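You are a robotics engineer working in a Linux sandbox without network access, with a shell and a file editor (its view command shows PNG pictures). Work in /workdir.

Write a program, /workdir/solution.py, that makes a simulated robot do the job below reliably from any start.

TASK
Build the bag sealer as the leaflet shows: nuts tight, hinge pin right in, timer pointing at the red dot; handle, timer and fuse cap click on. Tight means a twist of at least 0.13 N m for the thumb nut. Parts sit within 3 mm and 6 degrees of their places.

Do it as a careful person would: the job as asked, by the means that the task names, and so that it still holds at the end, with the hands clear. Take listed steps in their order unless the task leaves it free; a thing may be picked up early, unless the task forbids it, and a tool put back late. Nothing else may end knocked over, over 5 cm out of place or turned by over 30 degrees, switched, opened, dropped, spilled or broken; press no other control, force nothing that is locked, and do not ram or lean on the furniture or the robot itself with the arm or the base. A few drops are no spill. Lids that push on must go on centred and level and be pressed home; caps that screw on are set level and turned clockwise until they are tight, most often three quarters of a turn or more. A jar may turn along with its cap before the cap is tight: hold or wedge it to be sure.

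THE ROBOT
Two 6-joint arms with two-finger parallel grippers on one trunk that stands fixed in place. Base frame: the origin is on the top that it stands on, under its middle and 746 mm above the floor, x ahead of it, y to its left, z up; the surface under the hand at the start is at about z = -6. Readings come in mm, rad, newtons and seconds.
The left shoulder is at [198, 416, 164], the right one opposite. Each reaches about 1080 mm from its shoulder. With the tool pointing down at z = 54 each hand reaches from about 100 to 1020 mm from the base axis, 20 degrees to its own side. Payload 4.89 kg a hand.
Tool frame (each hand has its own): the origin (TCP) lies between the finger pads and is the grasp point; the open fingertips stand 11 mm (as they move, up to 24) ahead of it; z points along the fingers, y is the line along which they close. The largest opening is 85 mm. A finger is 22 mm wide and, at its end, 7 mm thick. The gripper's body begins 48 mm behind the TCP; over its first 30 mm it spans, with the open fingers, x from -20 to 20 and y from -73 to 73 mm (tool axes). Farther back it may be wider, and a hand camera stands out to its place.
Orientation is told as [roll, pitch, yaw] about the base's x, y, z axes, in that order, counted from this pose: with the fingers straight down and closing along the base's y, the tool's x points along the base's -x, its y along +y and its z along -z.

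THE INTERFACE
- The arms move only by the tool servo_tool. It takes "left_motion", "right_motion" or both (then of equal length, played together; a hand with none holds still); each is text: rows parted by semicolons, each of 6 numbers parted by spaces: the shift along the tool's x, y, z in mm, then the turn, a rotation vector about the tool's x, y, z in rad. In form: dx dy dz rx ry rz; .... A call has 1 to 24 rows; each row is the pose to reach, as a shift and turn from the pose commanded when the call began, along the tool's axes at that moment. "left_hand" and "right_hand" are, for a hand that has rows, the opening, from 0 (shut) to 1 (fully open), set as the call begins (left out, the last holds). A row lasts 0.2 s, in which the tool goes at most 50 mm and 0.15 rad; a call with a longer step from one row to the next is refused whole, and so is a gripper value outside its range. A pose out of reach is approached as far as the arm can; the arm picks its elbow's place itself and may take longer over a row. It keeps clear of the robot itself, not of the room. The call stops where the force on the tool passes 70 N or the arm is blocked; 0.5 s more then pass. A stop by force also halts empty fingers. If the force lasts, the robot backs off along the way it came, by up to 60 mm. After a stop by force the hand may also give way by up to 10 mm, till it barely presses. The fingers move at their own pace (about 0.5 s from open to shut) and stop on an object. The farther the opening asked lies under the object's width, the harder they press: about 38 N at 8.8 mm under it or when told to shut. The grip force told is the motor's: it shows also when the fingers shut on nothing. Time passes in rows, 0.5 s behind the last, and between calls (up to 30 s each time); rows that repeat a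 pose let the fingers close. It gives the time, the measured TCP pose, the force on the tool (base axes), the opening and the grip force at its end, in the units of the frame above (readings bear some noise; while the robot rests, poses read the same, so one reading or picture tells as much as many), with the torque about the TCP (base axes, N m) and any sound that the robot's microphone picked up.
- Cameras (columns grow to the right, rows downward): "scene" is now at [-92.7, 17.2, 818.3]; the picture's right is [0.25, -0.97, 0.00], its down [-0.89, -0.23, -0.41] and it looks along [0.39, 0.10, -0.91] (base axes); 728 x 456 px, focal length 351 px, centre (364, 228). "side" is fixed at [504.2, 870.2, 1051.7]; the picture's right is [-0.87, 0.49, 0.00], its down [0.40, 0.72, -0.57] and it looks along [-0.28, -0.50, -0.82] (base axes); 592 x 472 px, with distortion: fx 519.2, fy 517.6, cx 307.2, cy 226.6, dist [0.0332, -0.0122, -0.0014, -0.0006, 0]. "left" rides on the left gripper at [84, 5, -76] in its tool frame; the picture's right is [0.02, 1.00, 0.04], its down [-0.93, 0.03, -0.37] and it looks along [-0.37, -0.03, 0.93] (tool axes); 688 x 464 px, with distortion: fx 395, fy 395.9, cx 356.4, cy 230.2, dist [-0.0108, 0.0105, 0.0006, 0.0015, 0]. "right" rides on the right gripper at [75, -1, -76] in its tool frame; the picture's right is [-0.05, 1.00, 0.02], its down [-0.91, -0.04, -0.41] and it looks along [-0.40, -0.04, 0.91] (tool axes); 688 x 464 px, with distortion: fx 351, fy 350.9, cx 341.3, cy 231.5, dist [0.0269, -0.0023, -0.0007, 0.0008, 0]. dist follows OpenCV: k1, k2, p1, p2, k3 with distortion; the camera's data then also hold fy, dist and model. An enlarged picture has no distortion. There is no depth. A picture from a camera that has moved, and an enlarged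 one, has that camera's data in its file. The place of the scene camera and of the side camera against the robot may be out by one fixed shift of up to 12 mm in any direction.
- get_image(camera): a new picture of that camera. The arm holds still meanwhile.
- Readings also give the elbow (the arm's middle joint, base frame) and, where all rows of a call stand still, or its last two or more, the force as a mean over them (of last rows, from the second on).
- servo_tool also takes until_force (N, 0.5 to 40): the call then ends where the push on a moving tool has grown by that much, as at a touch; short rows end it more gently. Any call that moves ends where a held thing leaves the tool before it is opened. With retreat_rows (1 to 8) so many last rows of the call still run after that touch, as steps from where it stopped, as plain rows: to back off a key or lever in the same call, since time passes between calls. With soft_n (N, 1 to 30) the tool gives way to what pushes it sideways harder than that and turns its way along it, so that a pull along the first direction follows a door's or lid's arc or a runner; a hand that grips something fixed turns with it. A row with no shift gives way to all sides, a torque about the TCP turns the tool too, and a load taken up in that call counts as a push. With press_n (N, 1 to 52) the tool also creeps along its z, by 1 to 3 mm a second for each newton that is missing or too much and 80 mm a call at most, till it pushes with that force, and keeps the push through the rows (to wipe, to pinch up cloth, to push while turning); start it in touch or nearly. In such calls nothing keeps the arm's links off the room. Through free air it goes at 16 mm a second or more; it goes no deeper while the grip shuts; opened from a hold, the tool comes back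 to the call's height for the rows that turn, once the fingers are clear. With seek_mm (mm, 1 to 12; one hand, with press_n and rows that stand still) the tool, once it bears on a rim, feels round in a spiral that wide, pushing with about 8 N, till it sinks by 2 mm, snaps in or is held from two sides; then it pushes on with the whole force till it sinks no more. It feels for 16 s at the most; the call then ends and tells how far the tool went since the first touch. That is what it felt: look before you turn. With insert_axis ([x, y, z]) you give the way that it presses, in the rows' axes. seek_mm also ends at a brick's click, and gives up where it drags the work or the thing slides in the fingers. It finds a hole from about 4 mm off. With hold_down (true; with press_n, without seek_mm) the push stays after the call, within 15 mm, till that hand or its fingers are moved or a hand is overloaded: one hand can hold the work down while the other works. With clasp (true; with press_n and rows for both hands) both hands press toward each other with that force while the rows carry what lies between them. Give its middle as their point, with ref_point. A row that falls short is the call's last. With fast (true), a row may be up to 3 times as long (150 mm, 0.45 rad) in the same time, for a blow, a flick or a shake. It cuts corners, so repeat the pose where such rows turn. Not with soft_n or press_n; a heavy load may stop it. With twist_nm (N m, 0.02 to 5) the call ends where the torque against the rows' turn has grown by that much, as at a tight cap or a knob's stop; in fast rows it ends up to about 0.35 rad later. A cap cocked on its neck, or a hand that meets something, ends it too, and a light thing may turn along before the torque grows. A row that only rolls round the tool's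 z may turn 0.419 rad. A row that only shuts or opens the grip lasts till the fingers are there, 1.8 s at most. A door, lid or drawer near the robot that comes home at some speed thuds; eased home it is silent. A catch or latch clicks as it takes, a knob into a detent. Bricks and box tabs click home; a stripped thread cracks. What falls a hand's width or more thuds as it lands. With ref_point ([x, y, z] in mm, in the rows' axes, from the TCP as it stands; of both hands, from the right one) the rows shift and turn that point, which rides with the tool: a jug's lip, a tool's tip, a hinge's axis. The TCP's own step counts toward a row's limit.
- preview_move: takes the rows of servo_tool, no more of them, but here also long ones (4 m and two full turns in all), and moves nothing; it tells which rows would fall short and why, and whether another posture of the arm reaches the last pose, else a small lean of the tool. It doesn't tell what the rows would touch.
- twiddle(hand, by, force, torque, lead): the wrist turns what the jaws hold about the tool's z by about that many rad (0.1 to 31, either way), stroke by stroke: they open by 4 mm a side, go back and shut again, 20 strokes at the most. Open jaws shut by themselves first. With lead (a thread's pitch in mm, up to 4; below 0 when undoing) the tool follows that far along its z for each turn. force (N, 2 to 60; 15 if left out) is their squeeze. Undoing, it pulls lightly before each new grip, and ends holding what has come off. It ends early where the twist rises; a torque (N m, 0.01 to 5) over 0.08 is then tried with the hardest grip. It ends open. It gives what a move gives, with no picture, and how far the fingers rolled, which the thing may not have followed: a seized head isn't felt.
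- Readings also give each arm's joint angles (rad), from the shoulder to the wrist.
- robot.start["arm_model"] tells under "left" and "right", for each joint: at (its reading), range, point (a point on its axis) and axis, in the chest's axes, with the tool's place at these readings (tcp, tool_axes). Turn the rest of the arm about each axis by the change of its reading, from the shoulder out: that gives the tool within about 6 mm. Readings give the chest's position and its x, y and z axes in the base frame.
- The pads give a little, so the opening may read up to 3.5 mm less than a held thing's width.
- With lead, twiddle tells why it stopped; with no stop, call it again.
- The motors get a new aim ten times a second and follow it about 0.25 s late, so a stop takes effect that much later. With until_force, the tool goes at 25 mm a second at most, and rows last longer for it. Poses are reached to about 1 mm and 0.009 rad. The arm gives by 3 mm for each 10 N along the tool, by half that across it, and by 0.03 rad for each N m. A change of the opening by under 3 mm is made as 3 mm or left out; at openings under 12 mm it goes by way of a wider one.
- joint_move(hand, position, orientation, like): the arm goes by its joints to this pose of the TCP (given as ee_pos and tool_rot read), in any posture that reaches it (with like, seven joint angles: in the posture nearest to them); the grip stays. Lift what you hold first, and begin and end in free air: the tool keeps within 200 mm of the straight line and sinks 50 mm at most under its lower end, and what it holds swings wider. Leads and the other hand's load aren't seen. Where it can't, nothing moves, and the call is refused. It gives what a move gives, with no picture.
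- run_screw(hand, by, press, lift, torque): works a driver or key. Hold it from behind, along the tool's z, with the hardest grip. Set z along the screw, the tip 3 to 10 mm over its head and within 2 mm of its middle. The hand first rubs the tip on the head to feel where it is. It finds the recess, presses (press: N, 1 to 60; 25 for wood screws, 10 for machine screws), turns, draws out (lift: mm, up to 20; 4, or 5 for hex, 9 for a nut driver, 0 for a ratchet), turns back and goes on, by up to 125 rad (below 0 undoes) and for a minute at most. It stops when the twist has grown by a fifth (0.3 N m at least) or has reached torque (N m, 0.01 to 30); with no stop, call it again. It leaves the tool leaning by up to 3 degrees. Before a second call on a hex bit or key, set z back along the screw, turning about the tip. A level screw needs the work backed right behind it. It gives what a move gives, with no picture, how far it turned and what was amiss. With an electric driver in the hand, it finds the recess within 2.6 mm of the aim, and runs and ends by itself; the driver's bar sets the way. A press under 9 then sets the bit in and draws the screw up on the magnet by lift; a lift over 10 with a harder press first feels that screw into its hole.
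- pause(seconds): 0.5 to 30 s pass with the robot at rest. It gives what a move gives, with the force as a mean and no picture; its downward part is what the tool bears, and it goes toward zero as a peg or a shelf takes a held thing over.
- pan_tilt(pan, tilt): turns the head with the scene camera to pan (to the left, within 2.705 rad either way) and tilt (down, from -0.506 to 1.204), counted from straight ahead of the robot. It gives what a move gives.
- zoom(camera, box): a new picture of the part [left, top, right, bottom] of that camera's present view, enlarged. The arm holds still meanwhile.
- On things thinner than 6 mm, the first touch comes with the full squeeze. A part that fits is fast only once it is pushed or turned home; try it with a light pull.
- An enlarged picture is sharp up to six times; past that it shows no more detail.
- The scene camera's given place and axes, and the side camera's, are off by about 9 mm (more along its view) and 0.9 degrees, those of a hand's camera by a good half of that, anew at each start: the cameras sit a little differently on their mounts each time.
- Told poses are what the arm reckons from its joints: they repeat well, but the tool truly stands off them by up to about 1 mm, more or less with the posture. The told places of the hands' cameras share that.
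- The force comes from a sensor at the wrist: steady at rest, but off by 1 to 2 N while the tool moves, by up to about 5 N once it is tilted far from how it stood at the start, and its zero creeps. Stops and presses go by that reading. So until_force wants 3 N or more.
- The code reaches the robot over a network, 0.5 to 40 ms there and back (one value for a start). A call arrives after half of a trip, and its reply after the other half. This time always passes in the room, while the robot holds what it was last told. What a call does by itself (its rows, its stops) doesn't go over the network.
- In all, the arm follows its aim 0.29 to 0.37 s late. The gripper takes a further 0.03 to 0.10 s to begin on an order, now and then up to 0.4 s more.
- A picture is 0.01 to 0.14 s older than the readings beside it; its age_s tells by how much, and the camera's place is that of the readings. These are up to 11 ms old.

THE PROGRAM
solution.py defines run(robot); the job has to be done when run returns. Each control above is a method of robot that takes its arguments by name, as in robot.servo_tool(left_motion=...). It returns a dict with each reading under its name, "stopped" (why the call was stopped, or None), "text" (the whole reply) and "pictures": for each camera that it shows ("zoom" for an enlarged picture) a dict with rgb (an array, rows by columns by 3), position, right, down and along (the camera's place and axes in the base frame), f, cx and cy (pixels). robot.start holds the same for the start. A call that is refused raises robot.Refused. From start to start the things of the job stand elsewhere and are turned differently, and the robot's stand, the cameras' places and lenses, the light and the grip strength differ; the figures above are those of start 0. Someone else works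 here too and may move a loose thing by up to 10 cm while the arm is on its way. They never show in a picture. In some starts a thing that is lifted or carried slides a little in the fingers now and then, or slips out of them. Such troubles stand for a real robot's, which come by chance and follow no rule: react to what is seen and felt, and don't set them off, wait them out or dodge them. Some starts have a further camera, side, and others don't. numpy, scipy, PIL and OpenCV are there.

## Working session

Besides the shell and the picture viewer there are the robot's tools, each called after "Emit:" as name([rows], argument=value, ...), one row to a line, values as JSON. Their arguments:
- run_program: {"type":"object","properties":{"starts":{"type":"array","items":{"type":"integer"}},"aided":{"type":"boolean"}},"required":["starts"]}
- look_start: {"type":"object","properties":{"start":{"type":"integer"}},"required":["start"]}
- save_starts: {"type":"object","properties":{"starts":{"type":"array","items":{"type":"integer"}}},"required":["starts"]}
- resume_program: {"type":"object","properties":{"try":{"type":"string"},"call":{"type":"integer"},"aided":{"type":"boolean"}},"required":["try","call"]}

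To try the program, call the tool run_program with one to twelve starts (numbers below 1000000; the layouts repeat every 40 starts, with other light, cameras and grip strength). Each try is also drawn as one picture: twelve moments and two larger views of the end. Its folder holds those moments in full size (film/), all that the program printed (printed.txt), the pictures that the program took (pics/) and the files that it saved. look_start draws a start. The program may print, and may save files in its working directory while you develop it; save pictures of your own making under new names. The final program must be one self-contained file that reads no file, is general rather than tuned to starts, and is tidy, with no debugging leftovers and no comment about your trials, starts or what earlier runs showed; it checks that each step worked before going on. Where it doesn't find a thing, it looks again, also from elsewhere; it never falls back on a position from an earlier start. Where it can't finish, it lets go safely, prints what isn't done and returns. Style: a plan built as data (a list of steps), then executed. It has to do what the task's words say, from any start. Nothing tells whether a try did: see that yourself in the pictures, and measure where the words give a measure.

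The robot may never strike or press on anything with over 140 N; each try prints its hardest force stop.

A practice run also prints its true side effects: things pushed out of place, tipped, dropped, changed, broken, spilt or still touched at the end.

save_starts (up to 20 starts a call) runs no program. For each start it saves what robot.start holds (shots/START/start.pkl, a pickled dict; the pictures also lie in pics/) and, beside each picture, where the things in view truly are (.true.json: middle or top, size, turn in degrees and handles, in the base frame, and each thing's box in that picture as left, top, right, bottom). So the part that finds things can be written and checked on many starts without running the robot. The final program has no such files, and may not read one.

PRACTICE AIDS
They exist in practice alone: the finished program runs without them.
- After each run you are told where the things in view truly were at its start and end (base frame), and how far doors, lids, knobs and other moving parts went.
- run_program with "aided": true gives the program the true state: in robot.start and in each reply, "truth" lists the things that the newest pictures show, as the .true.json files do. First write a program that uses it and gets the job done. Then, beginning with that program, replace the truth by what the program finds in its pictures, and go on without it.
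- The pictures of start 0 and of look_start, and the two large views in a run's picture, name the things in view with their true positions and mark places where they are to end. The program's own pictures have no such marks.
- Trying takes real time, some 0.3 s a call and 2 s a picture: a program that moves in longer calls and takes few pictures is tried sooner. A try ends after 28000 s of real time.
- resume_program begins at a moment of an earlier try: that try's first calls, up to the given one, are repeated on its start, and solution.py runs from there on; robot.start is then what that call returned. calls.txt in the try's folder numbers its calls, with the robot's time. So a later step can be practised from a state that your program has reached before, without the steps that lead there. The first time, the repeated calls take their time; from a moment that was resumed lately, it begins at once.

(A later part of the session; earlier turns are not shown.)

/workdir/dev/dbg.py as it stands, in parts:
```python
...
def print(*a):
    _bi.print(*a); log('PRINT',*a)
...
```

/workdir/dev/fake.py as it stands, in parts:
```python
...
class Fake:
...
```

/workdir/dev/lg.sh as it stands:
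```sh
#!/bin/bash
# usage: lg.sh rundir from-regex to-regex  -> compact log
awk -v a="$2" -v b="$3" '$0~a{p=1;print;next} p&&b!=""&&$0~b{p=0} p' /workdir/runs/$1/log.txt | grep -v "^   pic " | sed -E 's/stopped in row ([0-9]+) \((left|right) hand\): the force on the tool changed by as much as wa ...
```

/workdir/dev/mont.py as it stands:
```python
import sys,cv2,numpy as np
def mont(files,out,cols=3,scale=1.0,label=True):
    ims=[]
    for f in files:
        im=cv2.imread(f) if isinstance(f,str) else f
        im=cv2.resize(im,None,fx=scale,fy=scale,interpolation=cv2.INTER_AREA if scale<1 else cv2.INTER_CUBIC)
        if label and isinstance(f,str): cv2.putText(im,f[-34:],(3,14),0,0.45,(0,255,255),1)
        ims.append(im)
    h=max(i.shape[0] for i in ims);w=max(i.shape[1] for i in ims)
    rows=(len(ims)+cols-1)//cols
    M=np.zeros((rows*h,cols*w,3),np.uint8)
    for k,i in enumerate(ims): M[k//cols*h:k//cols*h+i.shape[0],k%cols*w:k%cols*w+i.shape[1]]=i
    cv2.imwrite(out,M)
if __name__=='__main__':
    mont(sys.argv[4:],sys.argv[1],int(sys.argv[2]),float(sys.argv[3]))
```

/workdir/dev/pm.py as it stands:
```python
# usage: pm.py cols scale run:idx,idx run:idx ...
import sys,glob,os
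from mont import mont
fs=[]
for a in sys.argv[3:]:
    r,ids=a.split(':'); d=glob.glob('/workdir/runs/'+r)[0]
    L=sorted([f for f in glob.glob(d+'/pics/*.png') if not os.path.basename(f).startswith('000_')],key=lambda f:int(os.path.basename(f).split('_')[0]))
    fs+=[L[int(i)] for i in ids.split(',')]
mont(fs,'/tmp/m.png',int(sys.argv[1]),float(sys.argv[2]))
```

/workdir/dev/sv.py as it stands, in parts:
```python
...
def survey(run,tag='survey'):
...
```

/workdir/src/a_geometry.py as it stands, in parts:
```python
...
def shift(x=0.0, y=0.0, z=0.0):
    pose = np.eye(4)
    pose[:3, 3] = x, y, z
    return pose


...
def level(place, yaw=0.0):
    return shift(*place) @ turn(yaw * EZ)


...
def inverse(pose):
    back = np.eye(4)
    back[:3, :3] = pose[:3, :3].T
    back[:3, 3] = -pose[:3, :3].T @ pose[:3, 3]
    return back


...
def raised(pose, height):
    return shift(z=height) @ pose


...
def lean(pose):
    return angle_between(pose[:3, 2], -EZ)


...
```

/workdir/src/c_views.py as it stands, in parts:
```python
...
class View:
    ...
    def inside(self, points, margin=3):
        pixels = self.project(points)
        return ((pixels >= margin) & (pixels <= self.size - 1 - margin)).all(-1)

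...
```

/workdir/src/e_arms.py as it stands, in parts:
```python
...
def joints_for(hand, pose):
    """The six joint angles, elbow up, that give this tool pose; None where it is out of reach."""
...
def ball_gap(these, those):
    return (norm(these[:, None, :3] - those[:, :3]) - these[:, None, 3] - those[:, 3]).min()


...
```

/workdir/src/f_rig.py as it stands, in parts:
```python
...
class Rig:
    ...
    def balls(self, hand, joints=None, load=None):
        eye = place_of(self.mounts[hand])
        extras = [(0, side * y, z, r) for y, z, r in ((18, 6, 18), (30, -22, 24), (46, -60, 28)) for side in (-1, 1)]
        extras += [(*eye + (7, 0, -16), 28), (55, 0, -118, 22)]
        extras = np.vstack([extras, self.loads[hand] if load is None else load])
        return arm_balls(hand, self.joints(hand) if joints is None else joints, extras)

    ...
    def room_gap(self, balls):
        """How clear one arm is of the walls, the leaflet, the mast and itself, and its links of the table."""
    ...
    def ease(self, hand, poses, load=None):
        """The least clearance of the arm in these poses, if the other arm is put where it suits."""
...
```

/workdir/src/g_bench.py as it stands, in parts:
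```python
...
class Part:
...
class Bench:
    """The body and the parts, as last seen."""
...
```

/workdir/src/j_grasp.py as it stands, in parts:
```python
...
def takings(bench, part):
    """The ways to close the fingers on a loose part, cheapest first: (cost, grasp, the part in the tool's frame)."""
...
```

View /tmp/m.png

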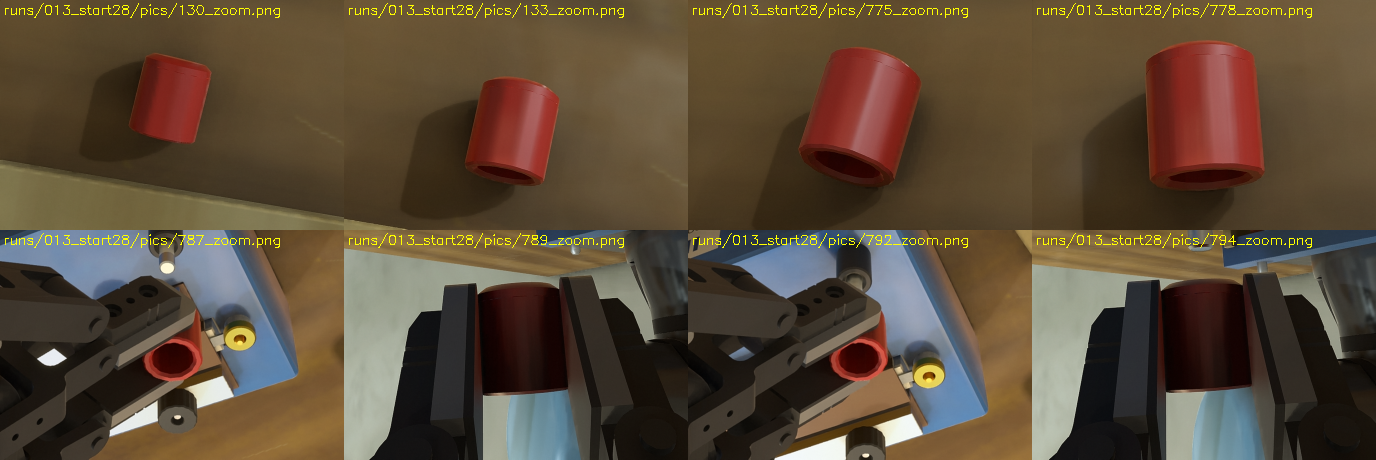

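```bash
cd /workdir/dev; grep -n "pic " ../runs/013_start130/log.txt | awk -F: '$1>1085' | head -0; grep -B12 "PRINT pressure arm: it is no" ../runs/013_start130/log.txt | cut -c1-200; grep -B16 "PRINT fuse cap: the fingers closed" ../runs/013_start145/log.txt | cut -c1-170;  grep -B4 "PRINT ceramic fuse: it is no" ../runs/013_start145/log.txt | cut -c1-170; grep "EXAMINED ceramic\|EXAMINED fuse\|^hint ceramic fuse 0.[6-9]\|^hint fuse cap 0.9" ../runs/013_start145/log.txt;  grep "EXAMINED pressure\|^hint pressure" ../runs/013_start130/log.txt
```

```text
======= 12 pressure arm t 1747.4 call 799 real 4251
  misfit [-382.49 -153.25  -75.02 -421.36 -280.92  -66.79] [-84.1   23.76 -28.59]
  misfit [-382.49 -153.25  -75.02 -421.36 -280.92  -66.79] [-84.1   23.76 -28.59]
choice pressure arm 500.0 None 0 None
choice pressure arm 21.586 right 40 (array([-30.94,   7.69,  15.56]), array([0., 1., 0.]))
   #800 t=1755.5 servo hand=60.0 r n=24 p=[382.7,-564.2,68.6] r=[0.565,-0.04,0.655] F=[0.5,0.4,0.3] T=[-0.05,0.05,0.01] gap=59.7/0.1 
   #801 t=1756.7 servo hand=60.0 r n=2 p=[382.8,-564.0,70.6] r=[0.565,-0.038,0.656] F=[0.4,0.9,-0.4] T=[-0.07,0.04,0.03] gap=59.7/0.1 
   pic 354 right [0, 0, 688, 464]
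   pic 355 right [319, 387, 434, 464]
   #804 t=1759.1 servo r n=5 p=[349.9,-545.8,79.6] r=[0.068,-0.037,0.653] F=[0.5,-0.1,0.0] T=[0.02,0.05,-0.02] gap=59.7/0.0 
   pic 356 right [0, 0, 688, 464]
pick fit 0.409 0.291 1405 [ 2.28  0.47  2.61 -2.98 -2.29 -0.12] z 16.383 sag 0.0
PRINT pressure arm: it is no longer where it was seen
  misfit [ -42.03 -174.61  -57.29] [ 0.  0. -0.]
  misfit [ -42.03 -174.61  -57.29] [ 0.  0. -0.]
choice fuse cap 1.254 left 28 (array([0. , 0. , 4.5]), array([ 0.,  0., -1.]))
   #769 t=1745.1 servo hand=60.0 l n=24 p=[453.6,351.7,113.2] r=[-0.502,0.002,1.815] F=[-1.2,0.5,-0.1] T=[-0.05,-0.15,-0.06] gap=60.1/0.1 
   #770 t=1746.3 servo hand=60.0 l n=2 p=[453.6,351.7,113.1] r=[-0.502,0.002,1.815] F=[-1.2,0.5,-0.2] T=[-0.05,-0.16,-0.05] gap=60.1/0.0 
   pic 349 left [235, 113, 370, 204]
   #772 t=1748.7 servo l n=5 p=[512.0,351.4,82.0] r=[0.002,0.002,1.817] F=[0.0,-0.5,0.0] T=[0.05,0.0,0.0] gap=60.1/0.0 
   pic 350 left [224, 180, 375, 282]
pick fit 0.458 0.369 271 [ 0.1   0.61  0.32  0.    0.   -0.  ] z 8.564 sag 0.0
   #774 t=1750.8 servo hand=28.0 l n=1 p=[512.3,352.1,46.8] r=[0.0,0.002,1.817] F=[0.0,0.0,0.7] T=[-0.01,0.01,0.01] gap=28.1/0.1 
   #775 t=1752.0 servo l n=2 p=[512.3,352.1,46.9] r=[0.0,0.002,1.817] F=[-0.4,0.1,0.7] T=[-0.03,-0.04,0.0] gap=28.1/0.1 
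   #776 t=1753.3 servo l n=2 p=[512.5,351.5,47.7] r=[0.0,0.0,1.817] F=[-0.1,0.2,0.5] T=[-0.04,0.0,-0.01] gap=28.1/0.1 
   #777 t=1755.1 servo until_force=4.5 l n=5 p=[512.4,351.6,28.3] r=[0.0,0.002,1.817] F=[-0.4,0.8,1.7] T=[-0.11,-0.05,0.0] gap=28.1/0.0 
   #778 t=1756.8 servo hand=10.33 l n=3 p=[512.3,351.5,28.2] r=[0.0,0.002,1.817] F=[-0.2,0.7,2.0] T=[-0.09,-0.03,0.0] gap=9.8/0.1 
   #779 t=1758.4 servo hand=17.0 l n=3 p=[512.3,351.5,28.1] r=[0.0,0.002,1.817] F=[-0.3,0.7,2.1] T=[-0.1,-0.05,0.01] gap=16.8/0.1 
   #780 t=1759.9 servo l n=3 p=[512.0,351.6,63.1] r=[0.0,0.002,1.817] F=[0.2,0.6,0.6] T=[-0.08,0.02,-0.02] gap=16.8/0.1 
PRINT fuse cap: the fingers closed to 9.8 mm, not to 19.3
   pic 312 left [226, 100, 380, 204]
   #668 t=1578.7 servo l n=5 p=[247.3,-58.3,72.5] r=[-0.002,-0.002,-0.089] F=[0.1,0.7,0.3] T=[-0.1,0.03,0.0] gap=60.5/0.0 
   pic 313 left [225, 171, 381, 276]
pick fit 0.067 0.053 220 [-0.    0.99  1.07  0.   -0.   -0.13] z 5.029 sag 0.0
PRINT ceramic fuse: it is no longer where it was seen
hint fuse cap 0.99 [516.02 353.45  -0.01]
EXAMINED fuse cap -> fuse cap 0.704 0.638 268 aside 3.602 low 8.428 up [ 0. -0.  1.] sag 0.0
hint ceramic fuse 0.853 [245.89 -54.55  -8.01]
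EXAMINED ceramic fuse -> ceramic fuse 0.964 0.717 39 aside 1.899 low 1.17 up [-1.  0.  0.] sag 0.0
hint ceramic fuse 0.798 [411.84 452.88  -8.01]
hint ceramic fuse 0.696 [  97.9  -238.09   -8.01]
EXAMINED ceramic fuse -> ceramic fuse 0.417 0.13 218 aside 6.573 low 1.135 up [-0.  0.  1.] sag 0.0
hint ceramic fuse 0.668 [  96.43 -213.8    -8.01]
EXAMINED ceramic fuse -> ceramic fuse 0.27 0.245 110 aside 3.904 low 1.267 up [-0.12 -0.    0.99] sag 0.0
EXAMINED ceramic fuse -> ceramic fuse 0.065 0.064 110 aside 8.819 low 15.631 up [0. 0. 1.] sag 0.0
hint ceramic fuse 0.837 [413.41 448.69  -0.01]
EXAMINED ceramic fuse -> ceramic fuse 0.633 0.54 217 aside 1.219 low 8.518 up [ 0. -0.  1.] sag 0.0
hint ceramic fuse 0.789 [ 85.85 489.16   7.99]
hint ceramic fuse 0.734 [ 72.34 494.6   -0.01]
hint ceramic fuse 0.623 [ 80.07 -25.06  -8.01]
hint fuse cap 0.989 [483.16 308.64  -8.01]
EXAMINED fuse cap -> fuse cap 0.718 0.65 268 aside 1.298 low 8.769 up [ 0. -0.  1.] sag 0.0
hint pressure arm 0.989 [ 365.27 -512.26   -4.36]
EXAMINED pressure arm -> pressure arm 0.575 0.443 1954 aside 6.282 low -0.152 up [ 0.04 -1.    0.07] sag 0.0
hint pressure arm 0.987 [ 375.45 -520.03   -4.36]
hint pressure arm 0.502 [ 367.22 -495.29   11.64]
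hint pressure arm 0.499 [ 452.63 -449.26   -4.36]
hint pressure arm 0.99 [ 374.49 -516.15   -4.36]
EXAMINED pressure arm -> pressure arm 0.675 0.432 2085 aside 4.091 low -0.064 up [ 0.04  1.   -0.  ] sag 0.0
hint pressure arm 0.773 [ 328.87 -539.89   -4.36]
hint pressure arm 0.738 [ 384.67 -523.92   11.64]
hint pressure arm 0.497 [ 459.9  -445.38   -4.36]
```

```bash
cd /workdir/dev; grep -B6 "EXAMINED ceramic fuse -> ceramic fuse 0.964" ../runs/013_start145/log.txt | cut -c1-200;  grep -B9 "EXAMINED pressure arm -> pressure arm 0.575" ../runs/013_start130/log.txt | cut -c1-200; A=$(grep -B6 "EXAMINED ceramic fuse -> ceramic fuse 0.964" ../runs/013_start145/log.txt | grep pic | awk '{printf "%s,",$2}'); B=$(grep -B9 "EXAMINED pressure arm -> pressure arm 0.575" ../runs/013_start130/log.txt | grep pic | head -2| awk '{printf "%s,",$2}'); python3 pm.py 4 0.5 013_start6:81,82,79,84 013_start145:${A}349,350 013_start130:${B}354,356
```

```text
   #149 t=295.8 servo hand=85.0 r n=13 p=[276.0,-59.4,147.8] r=[-0.002,0.351,-0.005] F=[0.9,-0.9,0.1] T=[0.13,0.13,-0.03] gap=85.0/0.0 
   pic 87 right [302, 198, 422, 279]
  rivals [('cera', 0.1, 0.9, 42), ('cera', 0.0, 0.86, 42), ('cera', -1.0, 0.48, 39), ('cera', 1.0, 0.43, 36)]
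   #151 t=298.3 servo r n=5 p=[322.1,-54.5,129.7] r=[-0.053,0.698,-0.035] F=[0.2,-1.0,0.0] T=[0.09,0.09,-0.08] gap=85.0/0.0 
   pic 88 right [299, 201, 423, 285]
  rivals [('cera', 0.0, 0.96, 39), ('cera', 0.0, 0.93, 42), ('cera', 1.0, 0.46, 84), ('cera', -1.0, 0.41, 66)]
EXAMINED ceramic fuse -> ceramic fuse 0.964 0.717 39 aside 1.899 low 1.17 up [-1.  0.  0.] sag 0.0
hint pressure arm 0.989 [ 365.27 -512.26   -4.36]
   #86 t=113.2 servo hand=85.0 r n=5 p=[381.7,-521.5,232.7] r=[0.0,0.355,0.52] F=[-1.2,0.3,0.5] T=[-0.02,-0.21,0.01] gap=85.2/0.0 
   pic 53 right [50, 12, 664, 426]
  rivals [('pres', -0.0, 0.71, 848), ('pres', -0.0, 0.67, 851), ('pres', 1.0, 0.21, 670), ('pres', -0.0, 0.18, 803)]
   #88 t=125.0 servo r n=7 p=[311.4,-430.1,210.3] r=[-0.562,0.231,0.351] F=[-2.3,-0.2,0.9] T=[0.14,-0.3,0.17] gap=85.2/0.0 
   pic 54 right [65, 25, 637, 411]
   pic 55 right [250, 34, 398, 134]
   pic 56 right [332, 329, 447, 406]
  rivals [('pres', 0.1, 0.57, 1954), ('pres', 1.0, 0.41, 1770), ('pres', 0.1, 0.39, 1938), ('pres', 1.0, 0.4, 1770)]
EXAMINED pressure arm -> pressure arm 0.575 0.443 1954 aside 6.282 low -0.152 up [ 0.04 -1.    0.07] sag 0.0
```

View /tmp/m.png

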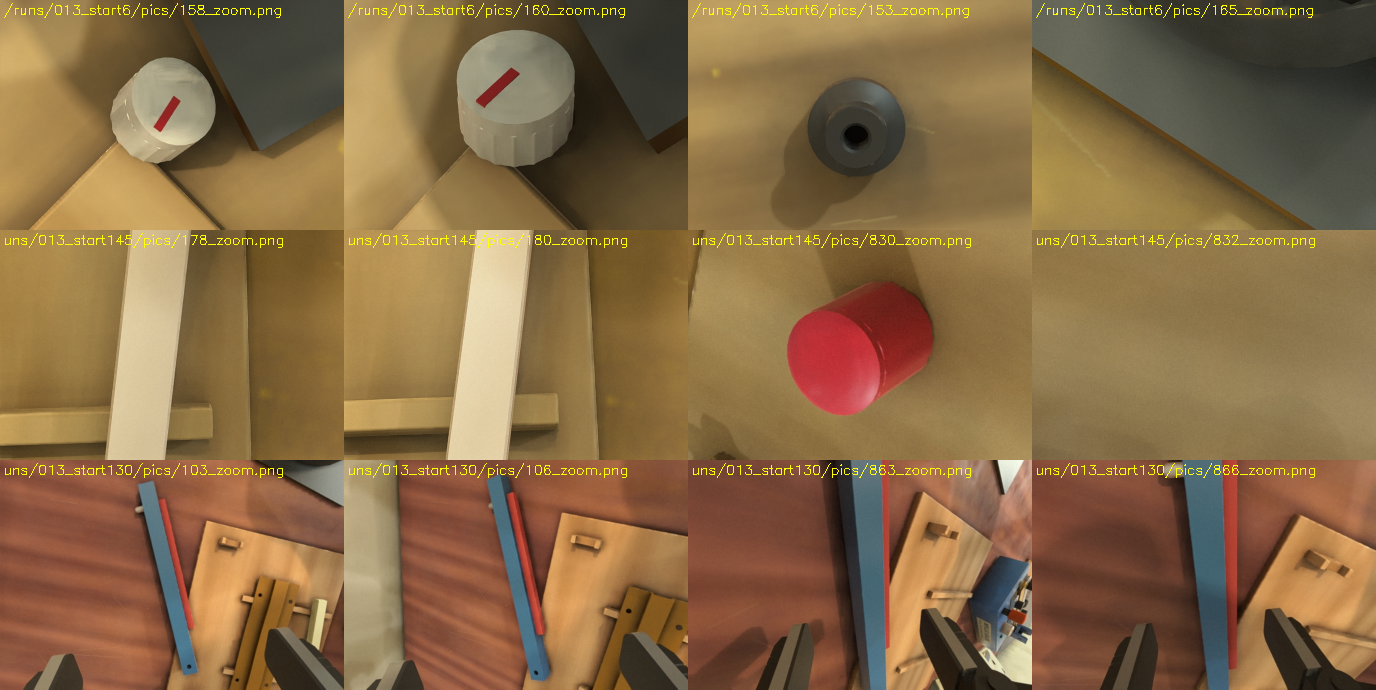

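```bash
cd /workdir/dev; python3 - <<'E'
import pickle,collections,glob
for r in ('011_start5','011_start6','012_start139','012_start148','012_start122'):
    m=pickle.load(open(f'../runs/{r}/meta.pkl','rb')); print(r,collections.Counter(str(x['tag']) for x in m['meta']),[k for k in m])
E
grep -c EXAMINED ../runs/013_*/log.txt; grep -B7 "EXAMINED thumb" ../runs/013_start6/log.txt | grep -v "#" | cut -c1-200 | head -30; du -sh ../runs; df -h /workdir | tail -1
```

```text
011_start5 Counter({'insulating bar': 34, 'cal': 32, 'non-stick cover': 30, 'ceramic fuse': 14, 'survey': 12, 'timer knob': 6}) ['meta', 'truth', 'body', 'scale', 'table', 'leaflet', 'all']
011_start6 Counter({'cal': 41, 'non-stick cover': 28, 'insulating bar': 25, 'hinge pin': 18, 'ceramic fuse': 14, 'survey': 12, 'fuse cap': 12, 'pressure arm': 4}) ['meta', 'truth', 'body', 'scale', 'table', 'leaflet', 'all']
012_start139 Counter({'cal': 40, 'survey': 12}) ['meta', 'truth', 'body', 'scale', 'table', 'leaflet', 'all']
012_start148 Counter({'cal': 35, 'survey': 12}) ['meta', 'truth', 'body', 'scale', 'table', 'leaflet', 'all']
012_start122 Counter({'cal': 32, 'survey': 12}) ['meta', 'truth', 'body', 'scale', 'table', 'leaflet', 'all']
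../runs/013_start11/log.txt:16
../runs/013_start130/log.txt:16
../runs/013_start14/log.txt:0
../runs/013_start145/log.txt:20
../runs/013_start159/log.txt:0
../runs/013_start17/log.txt:2
../runs/013_start24/log.txt:15
../runs/013_start28/log.txt:17
../runs/013_start3/log.txt:15
../runs/013_start5/log.txt:5
../runs/013_start6/log.txt:43
../runs/013_start7/log.txt:15
hint thumb nut 0.966 [340.25 268.47   6.38]
   pic 90 left [262, 176, 415, 279]
  rivals [('thum', -1.0, 0.89, 123), ('thum', 1.0, 0.88, 123), ('thum', 0.0, 0.41, 126), ('thum', 0.0, 0.41, 126)]
   pic 91 left [277, 187, 392, 264]
  rivals [('thum', 1.0, 0.74, 249), ('thum', -1.0, 0.73, 249), ('thum', 0.0, 0.35, 261), ('thum', -0.0, 0.35, 253)]
EXAMINED thumb nut -> thumb nut 0.735 0.698 249 aside 0.055 low 8.216 up [ 0. -0.  1.] sag 0.0
hint thumb nut 0.957 [253.   295.15  -1.62]
   pic 92 left [262, 178, 415, 281]
  rivals [('thum', 1.0, 0.87, 124), ('thum', -1.0, 0.87, 124), ('thum', 0.0, 0.46, 126), ('thum', -0.0, 0.45, 126)]
   pic 93 left [281, 189, 396, 267]
  rivals [('thum', 1.0, 0.8, 250), ('thum', -1.0, 0.8, 250), ('thum', 0.0, 0.4, 260), ('thum', -0.0, 0.4, 259)]
EXAMINED thumb nut -> thumb nut 0.802 0.788 250 aside 1.005 low 8.505 up [-0.  0.  1.] sag 0.0
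hint thumb nut 0.932 [195.23 225.25  -1.62]
   pic 94 left [263, 177, 416, 280]
  rivals [('thum', -1.0, 0.84, 124), ('thum', 1.0, 0.84, 124), ('thum', -0.0, 0.44, 126), ('thum', 0.0, 0.44, 126)]
   pic 95 left [285, 191, 399, 269]
  rivals [('thum', -1.0, 0.75, 250), ('thum', 1.0, 0.74, 250), ('thum', -0.0, 0.35, 253), ('thum', 0.0, 0.34, 253)]
EXAMINED thumb nut -> thumb nut 0.744 0.722 250 aside 1.298 low 8.787 up [ 0. -0.  1.] sag 0.0
hint thumb nut 0.905 [241.86 339.96  -1.62]
   pic 96 left [264, 178, 417, 282]
  rivals [('thum', 0.0, 0.83, 127), ('thum', -0.0, 0.83, 127), ('thum', 0.0, 0.83, 127), ('thum', -0.0, 0.83, 127)]
   pic 97 left [279, 196, 393, 273]
  rivals [('thum', -0.0, 0.74, 253), ('thum', -0.0, 0.74, 253), ('thum', -0.0, 0.74, 253), ('thum', 0.0, 0.74, 253)]
EXAMINED thumb nut -> thumb nut 0.741 0.661 253 aside 1.949 low -0.67 up [-1.  0.  0.] sag 0.0
2.8G	../runs
/dev/vda        252G  4.5G   77G   6% /
```

```bash
cd /workdir/dev; cat > t36.py <<'E'
exec(open('/workdir/dev/sv.py').read())
Rig.travel=_tr
m,b0,V=survey('011_start17'); rig=Rig(Fake(17)); rig.table=m['table']; rig.leaflet=m['leaflet']; bench=Bench(rig,m['body'].copy(),m['scale'])
print(rig.table, [(t['name'],t['centre']) for t in m['all'] if 'nut' in t['name']][:8])
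k=bench.kinds['thumb nut']
for c in ((156,375),(190,347)):
    p=Part(k,level((*c,bench.height+8))); T=takings(bench,p); R=[]; seen=set()
    for cost,g,hold in T:
        goal=p.local@inverse(hold); key=tuple(goal[:3,:3].round(2).ravel())
        if key in seen: continue
        seen.add(key)
        for h in HANDS:
            P=[goal,goal@shift(z=-55),raised(goal,90)]; Q=[joints_for(h,x) for x in P]
            if any(q is None for q in Q): continue
            B=[rig.balls(h,q) for q in Q]
            R.append((round(rig.ease(h,P)),h,round(np.degrees(lean(goal))),Q[0].round(1),[round(rig.room_gap(b)) for b in B],'self',[round(ball_gap(b[HAND_BALLS:], b[:TRUNK_BALLS]) - 28) for b in B],'mast',round(ball_gap(B[0][10:],MAST))))
    print(c,len(T),len(seen))
    for h in HANDS:
        for r in sorted([r for r in R if r[1]==h],key=lambda r:-r[0])[:6]: print(r)
v=[v for v in V if v.inside(np.array([[156,375,0.]]))[0]]
cv2.imwrite('/tmp/m.png',np.hstack([x.rgb[...,::-1] for x in v[:2]]))
E
python3 t36.py; python3 - <<'E'
import glob,json,numpy as np,re
D=[]
for f in glob.glob('/workdir/shots/*/pics/*.true.json'):
    s=f.split('/')[3]; j=json.load(open(f)); j=j if isinstance(j,list) else j.get('things',j)
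    for t in j:
        c=t.get('centre') or t.get('middle')
        if c and t['name'] in('thumb nut','fuse cap','timer knob','arm handle','ceramic fuse'): D.append((round(np.hypot(c[0]-60,c[1]-420)),s,t['name'],tuple(np.round(c[:2]).tolist())))
print(sorted(set(D))[:25])
E
```

```text
[[  0.99  -0.12   0.   744.88]
 [  0.12   0.99   0.    84.41]
 [  0.     0.     1.     0.03]
 [  0.     0.     0.     1.  ]] [('thumb nut', [190.0, 347.0, 14.0]), ('thumb nut', [156.0, 375.0, 14.0]), ('thumb nut', [223.0, 344.0, 14.0]), ('thumb nut', [295.0, 405.0, 14.0])]
(156, 375) 288 72
(3, 'right', 15, array([ 1.2,  0.8,  1.2,  2.1,  1.3, -1.4]), [44, 57, 55], 'self', [251, 250, 249], 'mast', 44)
(3, 'right', 15, array([ 1.2,  0.9,  1.1,  2. ,  1.3, -1.7]), [41, 52, 50], 'self', [250, 249, 248], 'mast', 41)
(1, 'right', 15, array([ 1.2,  0.8,  1.3,  2.2,  1.3, -1.1]), [46, 60, 60], 'self', [252, 251, 250], 'mast', 46)
(-1, 'right', 15, array([ 1.2,  0.9,  1. ,  1.9,  1.3, -2. ]), [37, 44, 43], 'self', [249, 248, 248], 'mast', 37)
(-6, 'right', 15, array([ 1.2,  0.8,  1.3,  2.3,  1.4, -0.9]), [45, 62, 62], 'self', [253, 252, 251], 'mast', 45)
(-10, 'right', 15, array([ 1.2,  1. ,  0.9,  1.7,  1.4, -2.2]), [29, 36, 34], 'self', [248, 248, 248], 'mast', 29)
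(190, 347) 288 72
(40, 'right', 15, array([ 1.1,  0.8,  1.4,  2.2,  1.3, -1.2]), [64, 80, 79], 'self', [252, 251, 250], 'mast', 66)
(40, 'right', 15, array([ 1.1,  0.8,  1.3,  2.1,  1.3, -1.5]), [64, 76, 75], 'self', [251, 250, 249], 'mast', 65)
(38, 'right', 15, array([ 1.1,  0.9,  1.1,  1.9,  1.3, -2. ]), [57, 65, 64], 'self', [249, 248, 248], 'mast', 57)
(38, 'right', 15, array([ 1.2,  0.8,  1.4,  2.3,  1.4, -0.9]), [64, 81, 80], 'self', [253, 252, 251], 'mast', 65)
(37, 'right', 15, array([ 1.1,  0.8,  1.2,  2. ,  1.3, -1.7]), [62, 72, 70], 'self', [250, 249, 249], 'mast', 62)
(26, 'right', 15, array([ 1.2,  0.9,  1. ,  1.8,  1.4, -2.3]), [51, 56, 56], 'self', [248, 248, 248], 'mast', 51)
[(106, '17', 'thumb nut', (156.0, 375.0)), (111, '37', 'thumb nut', (169.0, 397.0)), (113, '10', 'thumb nut', (89.0, 311.0)), (114, '12', 'thumb nut', (107.0, 316.0)), (135, '7', 'thumb nut', (127.0, 303.0)), (137, '30', 'thumb nut', (196.0, 408.0)), (139, '1046', 'timer knob', (136.0, 304.0)), (139, '46', 'timer knob', (136.0, 304.0)), (139, '48', 'fuse cap', (199.0, 415.0)), (139, '6', 'timer knob', (136.0, 304.0)), (139, '8', 'fuse cap', (199.0, 415.0)), (139, '86', 'timer knob', (136.0, 304.0)), (141, '7', 'fuse cap', (163.0, 323.0)), (146, '5', 'timer knob', (206.0, 418.0)), (149, '17', 'thumb nut', (190.0, 347.0)), (152, '36', 'thumb nut', (210.0, 395.0)), (155, '37', 'thumb nut', (201.0, 355.0)), (158, '5', 'thumb nut', (211.0, 467.0)), (160, '12', 'fuse cap', (111.0, 268.0)), (160, '16', 'thumb nut', (195.0, 335.0)), (161, '33', 'thumb nut', (221.0, 425.0)), (162, '24', 'thumb nut', (221.0, 399.0)), (163, '28', 'fuse cap', (221.0, 394.0)), (163, '9', 'thumb nut', (92.0, 260.0)), (164, '17', 'fuse cap', (168.0, 297.0))]
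```

View /tmp/m.png

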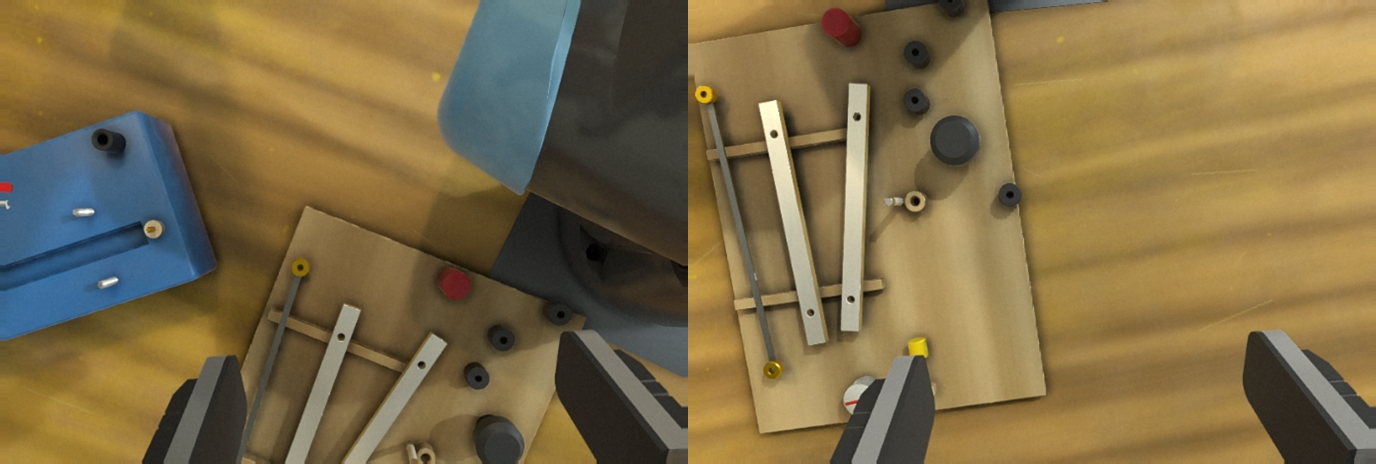

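```bash
cd /workdir/runs; grep -ho "heard[^|]*" 013_*/log.txt | sed -E 's/[0-9.]+/N/g' | sort | uniq -c; grep -h "twidd" 013_start3/log.txt | sed -E 's/ T=\[[^]]*\]//' | cut -c1-330 | head -5;  grep -h "twidd.*torque asked" 013_*/log.txt | grep -o "fingers rolled.*" | cut -c1-200 | head -8; for s in 3 11 24 28 130 145; do echo "-- $s"; awk '/^=======/{if(l)print n, l; n=$2" "$3" "$4; l=""} /misfit/{l=$0} END{print n,l}' 013_start$s/log.txt | sed -E 's/ +/ /g; s/misfit//' | cut -c1-90 | grep -v "thumb\|fuse"; done; W=170 ../dev/lg.sh 013_start3 "^======= 13" "^======= 14" | tail -32
```

```text
     16 heard: snap
      3 heard: snap 
   #472 t=662.9 twidd hand=left by=10.4 force=20 torque=0.2 lead=0.8 l n=1 p=[429.9,-62.2,86.4] r=[0.005,-0.005,-1.496] F=[-0.4,1.2,-0.9] gap=25.7/0.0 fingers rolled: 10.402 | strokes: 5
   #475 t=706.2 twidd hand=left by=10.4 force=20 torque=0.2 lead=0.8 l n=1 p=[429.7,-62.9,86.1] r=[0.01,-0.007,-1.496] F=[-0.2,0.9,-0.5] gap=25.7/0.1 fingers rolled: 10.402 | strokes: 5
   #479 t=750.0 twidd hand=left by=10.4 force=20 torque=0.2 lead=0.8 l n=1 p=[430.0,-62.0,85.3] r=[0.002,0.007,-1.505] F=[-0.2,1.0,-0.5] gap=25.7/0.1 fingers rolled: 10.402 | strokes: 5
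   #482 t=793.9 twidd hand=left by=10.4 force=20 torque=0.2 lead=0.8 l n=1 p=[429.8,-62.7,86.2] r=[-0.012,0.005,-1.499] F=[0.0,1.1,-0.4] gap=25.7/0.0 fingers rolled: 10.402 | strokes: 5
   #485 t=821.5 twidd hand=left by=10.4 force=20 torque=0.2 lead=0.8 l n=1 p=[430.1,-62.7,87.4] r=[0.003,0.002,-0.982] F=[-0.6,0.8,-0.4] gap=25.7/0.1 fingers rolled: 3.176 | strokes: 4 | stopped: the twist at the wrist rose to the torque asked for
fingers rolled: 1.379 | strokes: 3 | stopped: the twist at the wrist rose to the torque asked for
fingers rolled: 0.681 | strokes: 2 | stopped: the twist at the wrist rose to the torque asked for
fingers rolled: 1.065 | strokes: 3 | stopped: the twist at the wrist rose to the torque asked for
fingers rolled: 0.803 | strokes: 2 | stopped: the twist at the wrist rose to the torque asked for
fingers rolled: 4.328 | strokes: 4 | stopped: the twist at the wrist rose to the torque asked for
fingers rolled: 4.328 | strokes: 4 | stopped: the twist at the wrist rose to the torque asked for
fingers rolled: 4.154 | strokes: 4 | stopped: the twist at the wrist rose to the torque asked for
fingers rolled: 3.892 | strokes: 4 | stopped: the twist at the wrist rose to the torque asked for
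-- 3
0 insulating bar  [ 0.19 0.18 -0. 0.19 -0.04 0.24] [-0. 0.09 0.08]
1 heating strip  [ 0.16 -1.47 2.25 0.16 -0.78 2.38] [31.08 0.02 0.19]
2 non-stick cover  [-0.04 0.25 0.59 -0.04 0.31 0.68] [-0.28 -0.04 0.02]
3 clamp strip  [ 0.05 -0.47 0.4 0.05 -0.61 0.39] [ 0. 0.01 -0.06]
4 clamp strip  [ 0.09 -0.31 0.47 0.09 -0.33 0.61] [-0. -0.05 -0.01]
11 timer knob  [-0.19 -0.05 0.22] [-0. -0. 0.07]
12 pressure arm  [ 1. 0.76 -0.31 1. -0.06 0.05] [-0. -0.09 -0.21]
13 hinge pin  [1.37 3.39 0.53] [ 6.8 -5.55 -0. ]
14 arm handle  [-0.37 -0.66 0.18] [-0. -0. -0.]
-- 11
0 insulating bar  [-0.09 0.07 -0.06 -0.09 -0.18 0.16] [-0. 0.08 0.09]
1 heating strip  [ 0.11 -0.4 -0.3 0.11 -0.27 -0.39] [-0. 0.03 0.04]
2 non-stick cover  [0.17 0.8 1.1 0.17 0.18 0.93] [-0.3 0.08 -0.27]
3 clamp strip  [0.6 0.06 0.27 0.6 0.2 0.13] [-0. 0.06 0.06]
4 clamp strip  [-0.12 0.45 0.02 -0.12 -0.3 0.09] [-0. 0.03 0.31]
11 timer knob  [ 0.1 -0.25 0.14] [-0. -0. 0.11]
12 pressure arm  [ 1.14 0.1 -0.03 1.14 -0.34 -0.13] [ 0. 0.03 -0.11]
13 hinge pin  [-0.65 0.23 0.17] [-0.01 -1.84 -0. ]
14 arm handle  [-0.14 -1.31 0.26] [-0. 0. 0.]
-- 24
0 insulating bar  [ 0.08 0.1 0.48 0.08 -0.03 0.31] [-0. -0.06 0.05]
1 heating strip  [ 0.1 -0.9 0.46 0.1 -0.18 -0.14] [-0. -0.16 -0.2 ]
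2 non-stick cover  [0.29 0.44 0.91 0.29 0.49 0.85] [ 0.43 -0.02 -0.02]
3 clamp strip  [ 0.07 -0.56 0.25 0.07 -0.54 0.29] [ 0. -0.01 0.01]
4 clamp strip  [ 0.49 -0.1 0.2 0.49 -0.03 0.21] [ 0. -0. 0.03]
11 timer knob  [ 0.16 0.02 -0.03] [-0. 0. -0.17]
12 pressure arm  [ 1.42 -0.02 0.41 1.42 -0.42 0.19] [ 0. 0.06 -0.1 ]
13 hinge pin  [-0.23 -0.49 0.23] [-0.5 -2.33 0. ]
14 arm handle  [ 0.45 1.15 -0.21] [-0. -0. 0.]
-- 28
0 insulating bar  [-0.22 0.07 0.16 -0.22 0.14 0.28] [ 0. -0.04 0.03]
1 heating strip  [-0.4 -0.47 0.19 -0.4 -0.27 0.21] [-0. -0.01 0.06]
2 non-stick cover  [ 0.53 -0.43 0.83 0.53 -0.23 0.8 ] [-0.28 0.01 0.09]
3 clamp strip  [-0.32 0.35 0.08 -0.32 0.27 0.17] [-0. -0.04 -0.04]
4 clamp strip  [0.18 0.46 0.19 0.18 0.51 0.24] [ 0. 0.02 -0.02]
11 timer knob  [-0.09 -0.01 0.18] [ 0. 0. -0.35]
12 pressure arm  [ 1.48 0.26 0.16 1.48 -0.06 0.16] [ 0. -0. -0.08]
13 hinge pin  [-0.09 0.5 0.71] [ 0.06 -2.9 0. ]
14 arm handle  [-0.71 -1.39 0.11] [ 0. -0. -0.]
-- 130
0 insulating bar  [ 0.25 0.31 -0.04 0.25 0.56 0.08] [ 0. 0.04 -0.09]
1 heating strip  [ 0.19 0.19 0.13 0.19 0.18 -0.24] [ 0. 0.1 -0. ]
2 non-stick cover  [-0.76 -0.05 -0.33 -0.76 -0.09 0.3 ] [-0.54 0.27 0.02]
3 clamp strip  [-0.03 0.48 0.36 -0.03 0.17 0.29] [ 0. -0.03 0.12]
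4 clamp strip  [-0.2 -0.57 0.07 -0.2 0.02 0.14] [ 0. 0.03 -0.23]
11 timer knob  [-0.13 -0.31 -0.27] [-0. 0. 0.06]
12 pressure arm  [ 0.85 0.23 -0.09 0.85 0.48 -0.06] [ 0. -0.01 0.06]
13 hinge pin  [-0.65 0.04 0.16] [-0.01 -2.45 -0. ]
14 arm handle  [-0.38 -1.69 -0.05] [0. 0. 0.]
-- 145
0 insulating bar  [ 0.18 -0.38 0.33 0.18 -0.22 0.46] [ 0. -0.05 0.06]
1 heating strip  [ 0.09 0.56 1.92 0.1 1.08 -0.49] [-20.49 -0.64 -0.27]
2 non-stick cover  [0.65 0.63 0.36 0.65 0.44 0.61] [0.53 0.11 0.08]
3 clamp strip  [-0.22 -0.33 0.29 -0.22 -0.08 0.33] [ 0. 0.02 -0.1 ]
4 clamp strip  [-0.73 0.48 0.35 -0.72 -0.52 0.37] [-0. 0.01 0.41]
11 timer knob  [-0.12 -0.01 0.17] [ 0. -0. -0.39]
12 pressure arm  [ 1.44 -0.21 0.06 1.44 -0.13 -0.22] [-0. 0.07 0.02]
13 hinge pin  [ 2.68 3.11 -1.08] [ 5.13 -6.66 0. ]
14 arm handle  [0.21 1.34 0.47] [ 0. 0. -0.]
#884 t=1853.4 until_force=9 l n=4 p=[536.8,301.8,68.3] r=[-0.002,0.0,-0.314] F=[-0.6,0.8,-1.1] gap=13.2/32.7 
#885 t=1856.1 r n=8 p=[484.0,-148.1,278.2] r=[0.0,0.004,1.841] F=[-0.2,-0.5,-1.2] gap=26.4/0.0 
#886 t=1861.7 l n=24 p=[392.6,158.0,178.5] r=[0.0,-0.003,-1.944] F=[-0.8,1.0,-1.3] gap=13.2/32.4 
#887 t=1864.3 l n=9 p=[336.6,128.6,122.7] r=[-0.002,0.0,-2.489] F=[-1.6,0.2,-0.7] gap=13.2/32.8 
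#888 t=1867.1 hand=85.0 r n=9 p=[416.9,4.1,188.5] r=[0.002,-0.55,2.355] F=[-0.8,0.7,-1.3] gap=85.2/0.0 
body right 0.786 824 [ 0.39 -0.18 -0.02 -0.    0.04  0.03]
body left 0.85 131 [-0.   -0.01 -0.03  0.    0.    0.  ]
part 0.864 0.609 414 [-0.97  0.3  -0.08 -0.    0.03  0.11] 0.0
#893 t=1870.0 l n=3 p=[337.3,129.5,99.4] r=[0.0,0.0,-2.489] F=[-0.9,1.1,-0.1] gap=13.2/32.6 
body right 0.792 933 [ 0.45 -0.05  0.08  0.01  0.05  0.09]
body left 0.83 120 [0.28 0.2  0.14 0.   0.   0.01]
part 0.869 0.608 412 [ 0.06  0.21 -0.05 -0.   -0.01 -0.01] 0.0
#898 t=1872.8 l n=2 p=[337.3,129.5,99.5] r=[0.0,0.0,-2.489] F=[-0.9,1.1,-0.5] gap=13.2/32.0 
#899 t=1874.0 l n=2 p=[337.6,130.5,100.5] r=[0.0,0.0,-2.489] F=[-0.9,1.1,-1.3] gap=13.2/32.9 
#900 t=1875.2 l n=2 p=[337.2,130.0,100.5] r=[-0.002,0.0,-2.489] F=[-1.2,0.8,-1.0] gap=13.2/32.3 
#901 t=1876.4 l n=2 p=[337.1,130.1,100.3] r=[0.0,0.0,-2.489] F=[-1.1,1.0,-1.0] gap=13.2/32.5 
#902 t=1881.2 until_force=5 l n=20 p=[306.4,106.4,100.1] r=[0.0,0.0,-2.489] F=[-1.1,1.1,-0.7] gap=13.2/32.8 
SET IN hinge pin short 1.57 height 1.504
#903 t=1882.8 hand=20.0 l n=3 p=[306.4,106.5,100.0] r=[0.0,0.0,-2.489] F=[-1.2,1.1,-0.8] gap=19.9/0.1 
#904 t=1884.3 l n=3 p=[306.1,106.6,135.3] r=[0.0,0.0,-2.489] F=[-0.8,1.2,-1.6] gap=19.9/0.0 
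body right 0.796 1012 [-0.07 -0.14 -0.14  0.    0.04  0.06]
body left 0.842 555 [ 0.23 -0.39 -0.19  0.    0.    0.01]
part 0.781 0.7 372 [ 0.84 -0.43  0.25  0.01 -0.67  0.12] 0.0
misfit [-0.52  0.19  2.41] [-0.15 -0.48 -0.  ]
#909 t=1887.5 hand=0.0 l n=4 p=[322.3,118.4,121.7] r=[-0.002,0.0,-2.489] F=[-1.6,0.7,-0.5] gap=0.0/33.6 
#910 t=1888.9 l n=3 p=[321.8,118.0,97.4] r=[-0.002,0.0,-2.489] F=[-1.0,1.0,-0.4] gap=0.0/33.5 
#911 t=1891.8 until_force=5 l n=10 p=[316.2,112.8,97.3] r=[-0.002,0.004,-2.489] F=[2.0,4.4,-0.5] gap=0.0/32.1 
#912 t=1893.0 l n=2 p=[321.9,117.7,132.3] r=[0.0,0.0,-2.489] F=[-0.8,1.0,-1.7] gap=0.0/33.2 
body right 0.79 1030 [-0.27  0.3  -0.16  0.    0.04  0.06]
body left 0.773 259 [-0.24 -0.16 -0.18  0.    0.    0.01]
part 0.655 0.616 202 [-1.61  6.15 -4.05  0.05 -5.05 -6.91] 0.0
misfit [1.37 3.39 0.53] [ 6.8  -5.55 -0.  ]
```

```bash
cd /workdir/dev; awk '/^======= 1 /{p=1} /^======= 2/{p=0} p' ../runs/013_start3/log.txt | awk '/SET IN/{p=1} p' | grep -v "^   #" | cut -c1-150; awk '/^======= 13/{p=1} /^======= 14/{p=0} p' ../runs/013_start3/log.txt | grep "pic " | tail -4; python3 - <<'E'
import pickle,numpy as np
np.set_printoptions(precision=1,suppress=True,linewidth=200)
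for s in (3,11,24,28,130,145):
    m=pickle.load(open(f'../runs/013_start{s}/meta.pkl','rb')); S=m['snaps']; B0=np.linalg.inv(S[0]['body'])
    print(s,' '.join(f"{i}:{(B0@S[i]['body'])[0,3]:.1f},{(B0@S[i]['body'])[1,3]:.1f},{np.degrees((B0@S[i]['body'])[1,0]):.1f}" for i in sorted(S) if i>2))
E
```

```text
SET IN heating strip short 3.883 height 4.025
   pic 129 right [182, 132, 468, 324]
   pic 130 right [148, 160, 270, 243]
   pic 131 right [390, 226, 505, 303]
   pic 132 right [170, 132, 515, 365]
  body right 0.774 3270 [-0.03 -0.01 -0.11 -0.   -0.04  0.  ]
   pic 133 left [0, 0, 688, 464]
   pic 134 left [0, 0, 688, 464]
  body left 0.878 1292 [-0.17  0.1  -0.04  0.    0.   -0.  ]
  part 0.762 0.467 2372 [-0.07 -0.07  1.28 29.3   0.28 -0.31] 0.0
  misfit [ 0.14 -1.43  2.38  0.14 -0.69  2.5 ] [29.51  0.02  0.2 ]
PRESS 10 -0.008 0
PRESS 10 0.092 0
   pic 135 right [183, 132, 468, 324]
   pic 136 right [149, 159, 270, 241]
   pic 137 right [390, 225, 505, 302]
   pic 138 right [170, 132, 515, 365]
  body right 0.754 3386 [ 0.14 -0.11 -0.13 -0.01 -0.02  0.02]
   pic 139 left [72, 0, 624, 372]
   pic 140 left [277, 271, 467, 399]
   pic 141 left [31, 0, 647, 415]
  body left 0.901 1047 [ 0.2  -0.13 -0.09  0.    0.    0.  ]
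  part 0.704 0.482 2242 [0.02 0.01 0.09 1.56 0.01 0.02] 0.0
  misfit [ 0.16 -1.47  2.25  0.16 -0.78  2.38] [31.08  0.02  0.19]
   pic 392 right [336, 198, 450, 276]
   pic 393 right [274, 0, 686, 278]
   pic 394 left [252, 278, 487, 436]
   pic 395 left [218, 132, 688, 449]
3 3:-0.0,-0.1,0.0 4:-0.2,-0.0,0.0 5:0.0,0.2,0.0 6:-0.0,0.6,0.0 7:0.3,0.2,0.0 8:0.6,0.4,-0.1 9:0.9,1.5,-0.1 10:0.4,1.6,-0.1 11:0.5,1.6,-0.0 12:0.6,1.1,-0.3 13:1.1,1.0,-0.3 14:0.6,1.1,-0.3
11 3:0.3,-0.2,-0.0 4:0.4,-0.6,-0.0 5:-0.1,-0.5,-0.0 6:-0.0,-0.3,-0.2 7:0.3,0.9,-0.3 8:0.8,2.1,-0.2 9:0.7,1.1,-0.1 10:1.4,1.9,-0.2 11:1.4,1.5,-0.2 12:1.3,2.0,-0.3 13:1.1,2.3,-0.4 14:1.1,3.2,-0.3
24 3:-0.1,-0.0,0.0 4:-0.1,0.4,-0.0 5:0.0,0.3,-0.0 6:-0.0,-0.2,0.0 7:-0.0,0.1,0.0 8:-0.6,-0.8,-0.1 9:-0.7,-1.7,0.0 10:-1.1,-1.5,0.2 11:-1.1,-1.7,0.3 12:-0.9,-1.8,0.3 13:-1.0,-1.6,0.3 14:-1.3,-2.1,0.3
28 3:-0.1,-0.2,0.0 4:-0.3,-0.1,0.0 5:-0.2,-0.1,0.0 6:-0.2,0.4,-0.2 7:-0.1,1.4,-0.3 8:0.5,2.6,0.2 9:0.4,3.3,0.3 10:0.4,3.6,0.2 11:0.2,3.6,0.1 12:0.2,3.5,0.1 13:0.9,3.2,0.1 14:0.5,2.7,0.1
130 3:0.3,-0.1,-0.0 4:-0.2,-0.2,-0.0 5:-0.1,-0.4,0.0 6:0.3,0.5,-0.2 7:0.0,0.6,-0.2 8:-0.2,1.2,-0.2 9:0.1,1.4,-0.2 10:0.2,1.6,-0.2 11:0.4,1.6,-0.2 12:-0.5,1.6,-0.2 13:-0.1,1.2,-0.2 14:-0.7,1.7,-0.2
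145 3:-0.1,0.7,0.0 4:-0.3,0.2,0.0 5:0.3,0.2,0.0 6:-0.2,0.4,0.0 7:0.6,-0.6,0.1 8:0.7,-0.3,0.1 9:0.9,1.2,0.3 10:0.2,1.7,0.2 11:0.5,0.3,0.1 12:0.2,0.3,0.1 13:0.8,0.4,0.1 14:0.6,-0.3,0.0
```

```bash
cd /workdir/dev; python3 pm.py 4 0.5 013_start3:130,131,137,140,392,393,394,395
```

```text
(no output)
```

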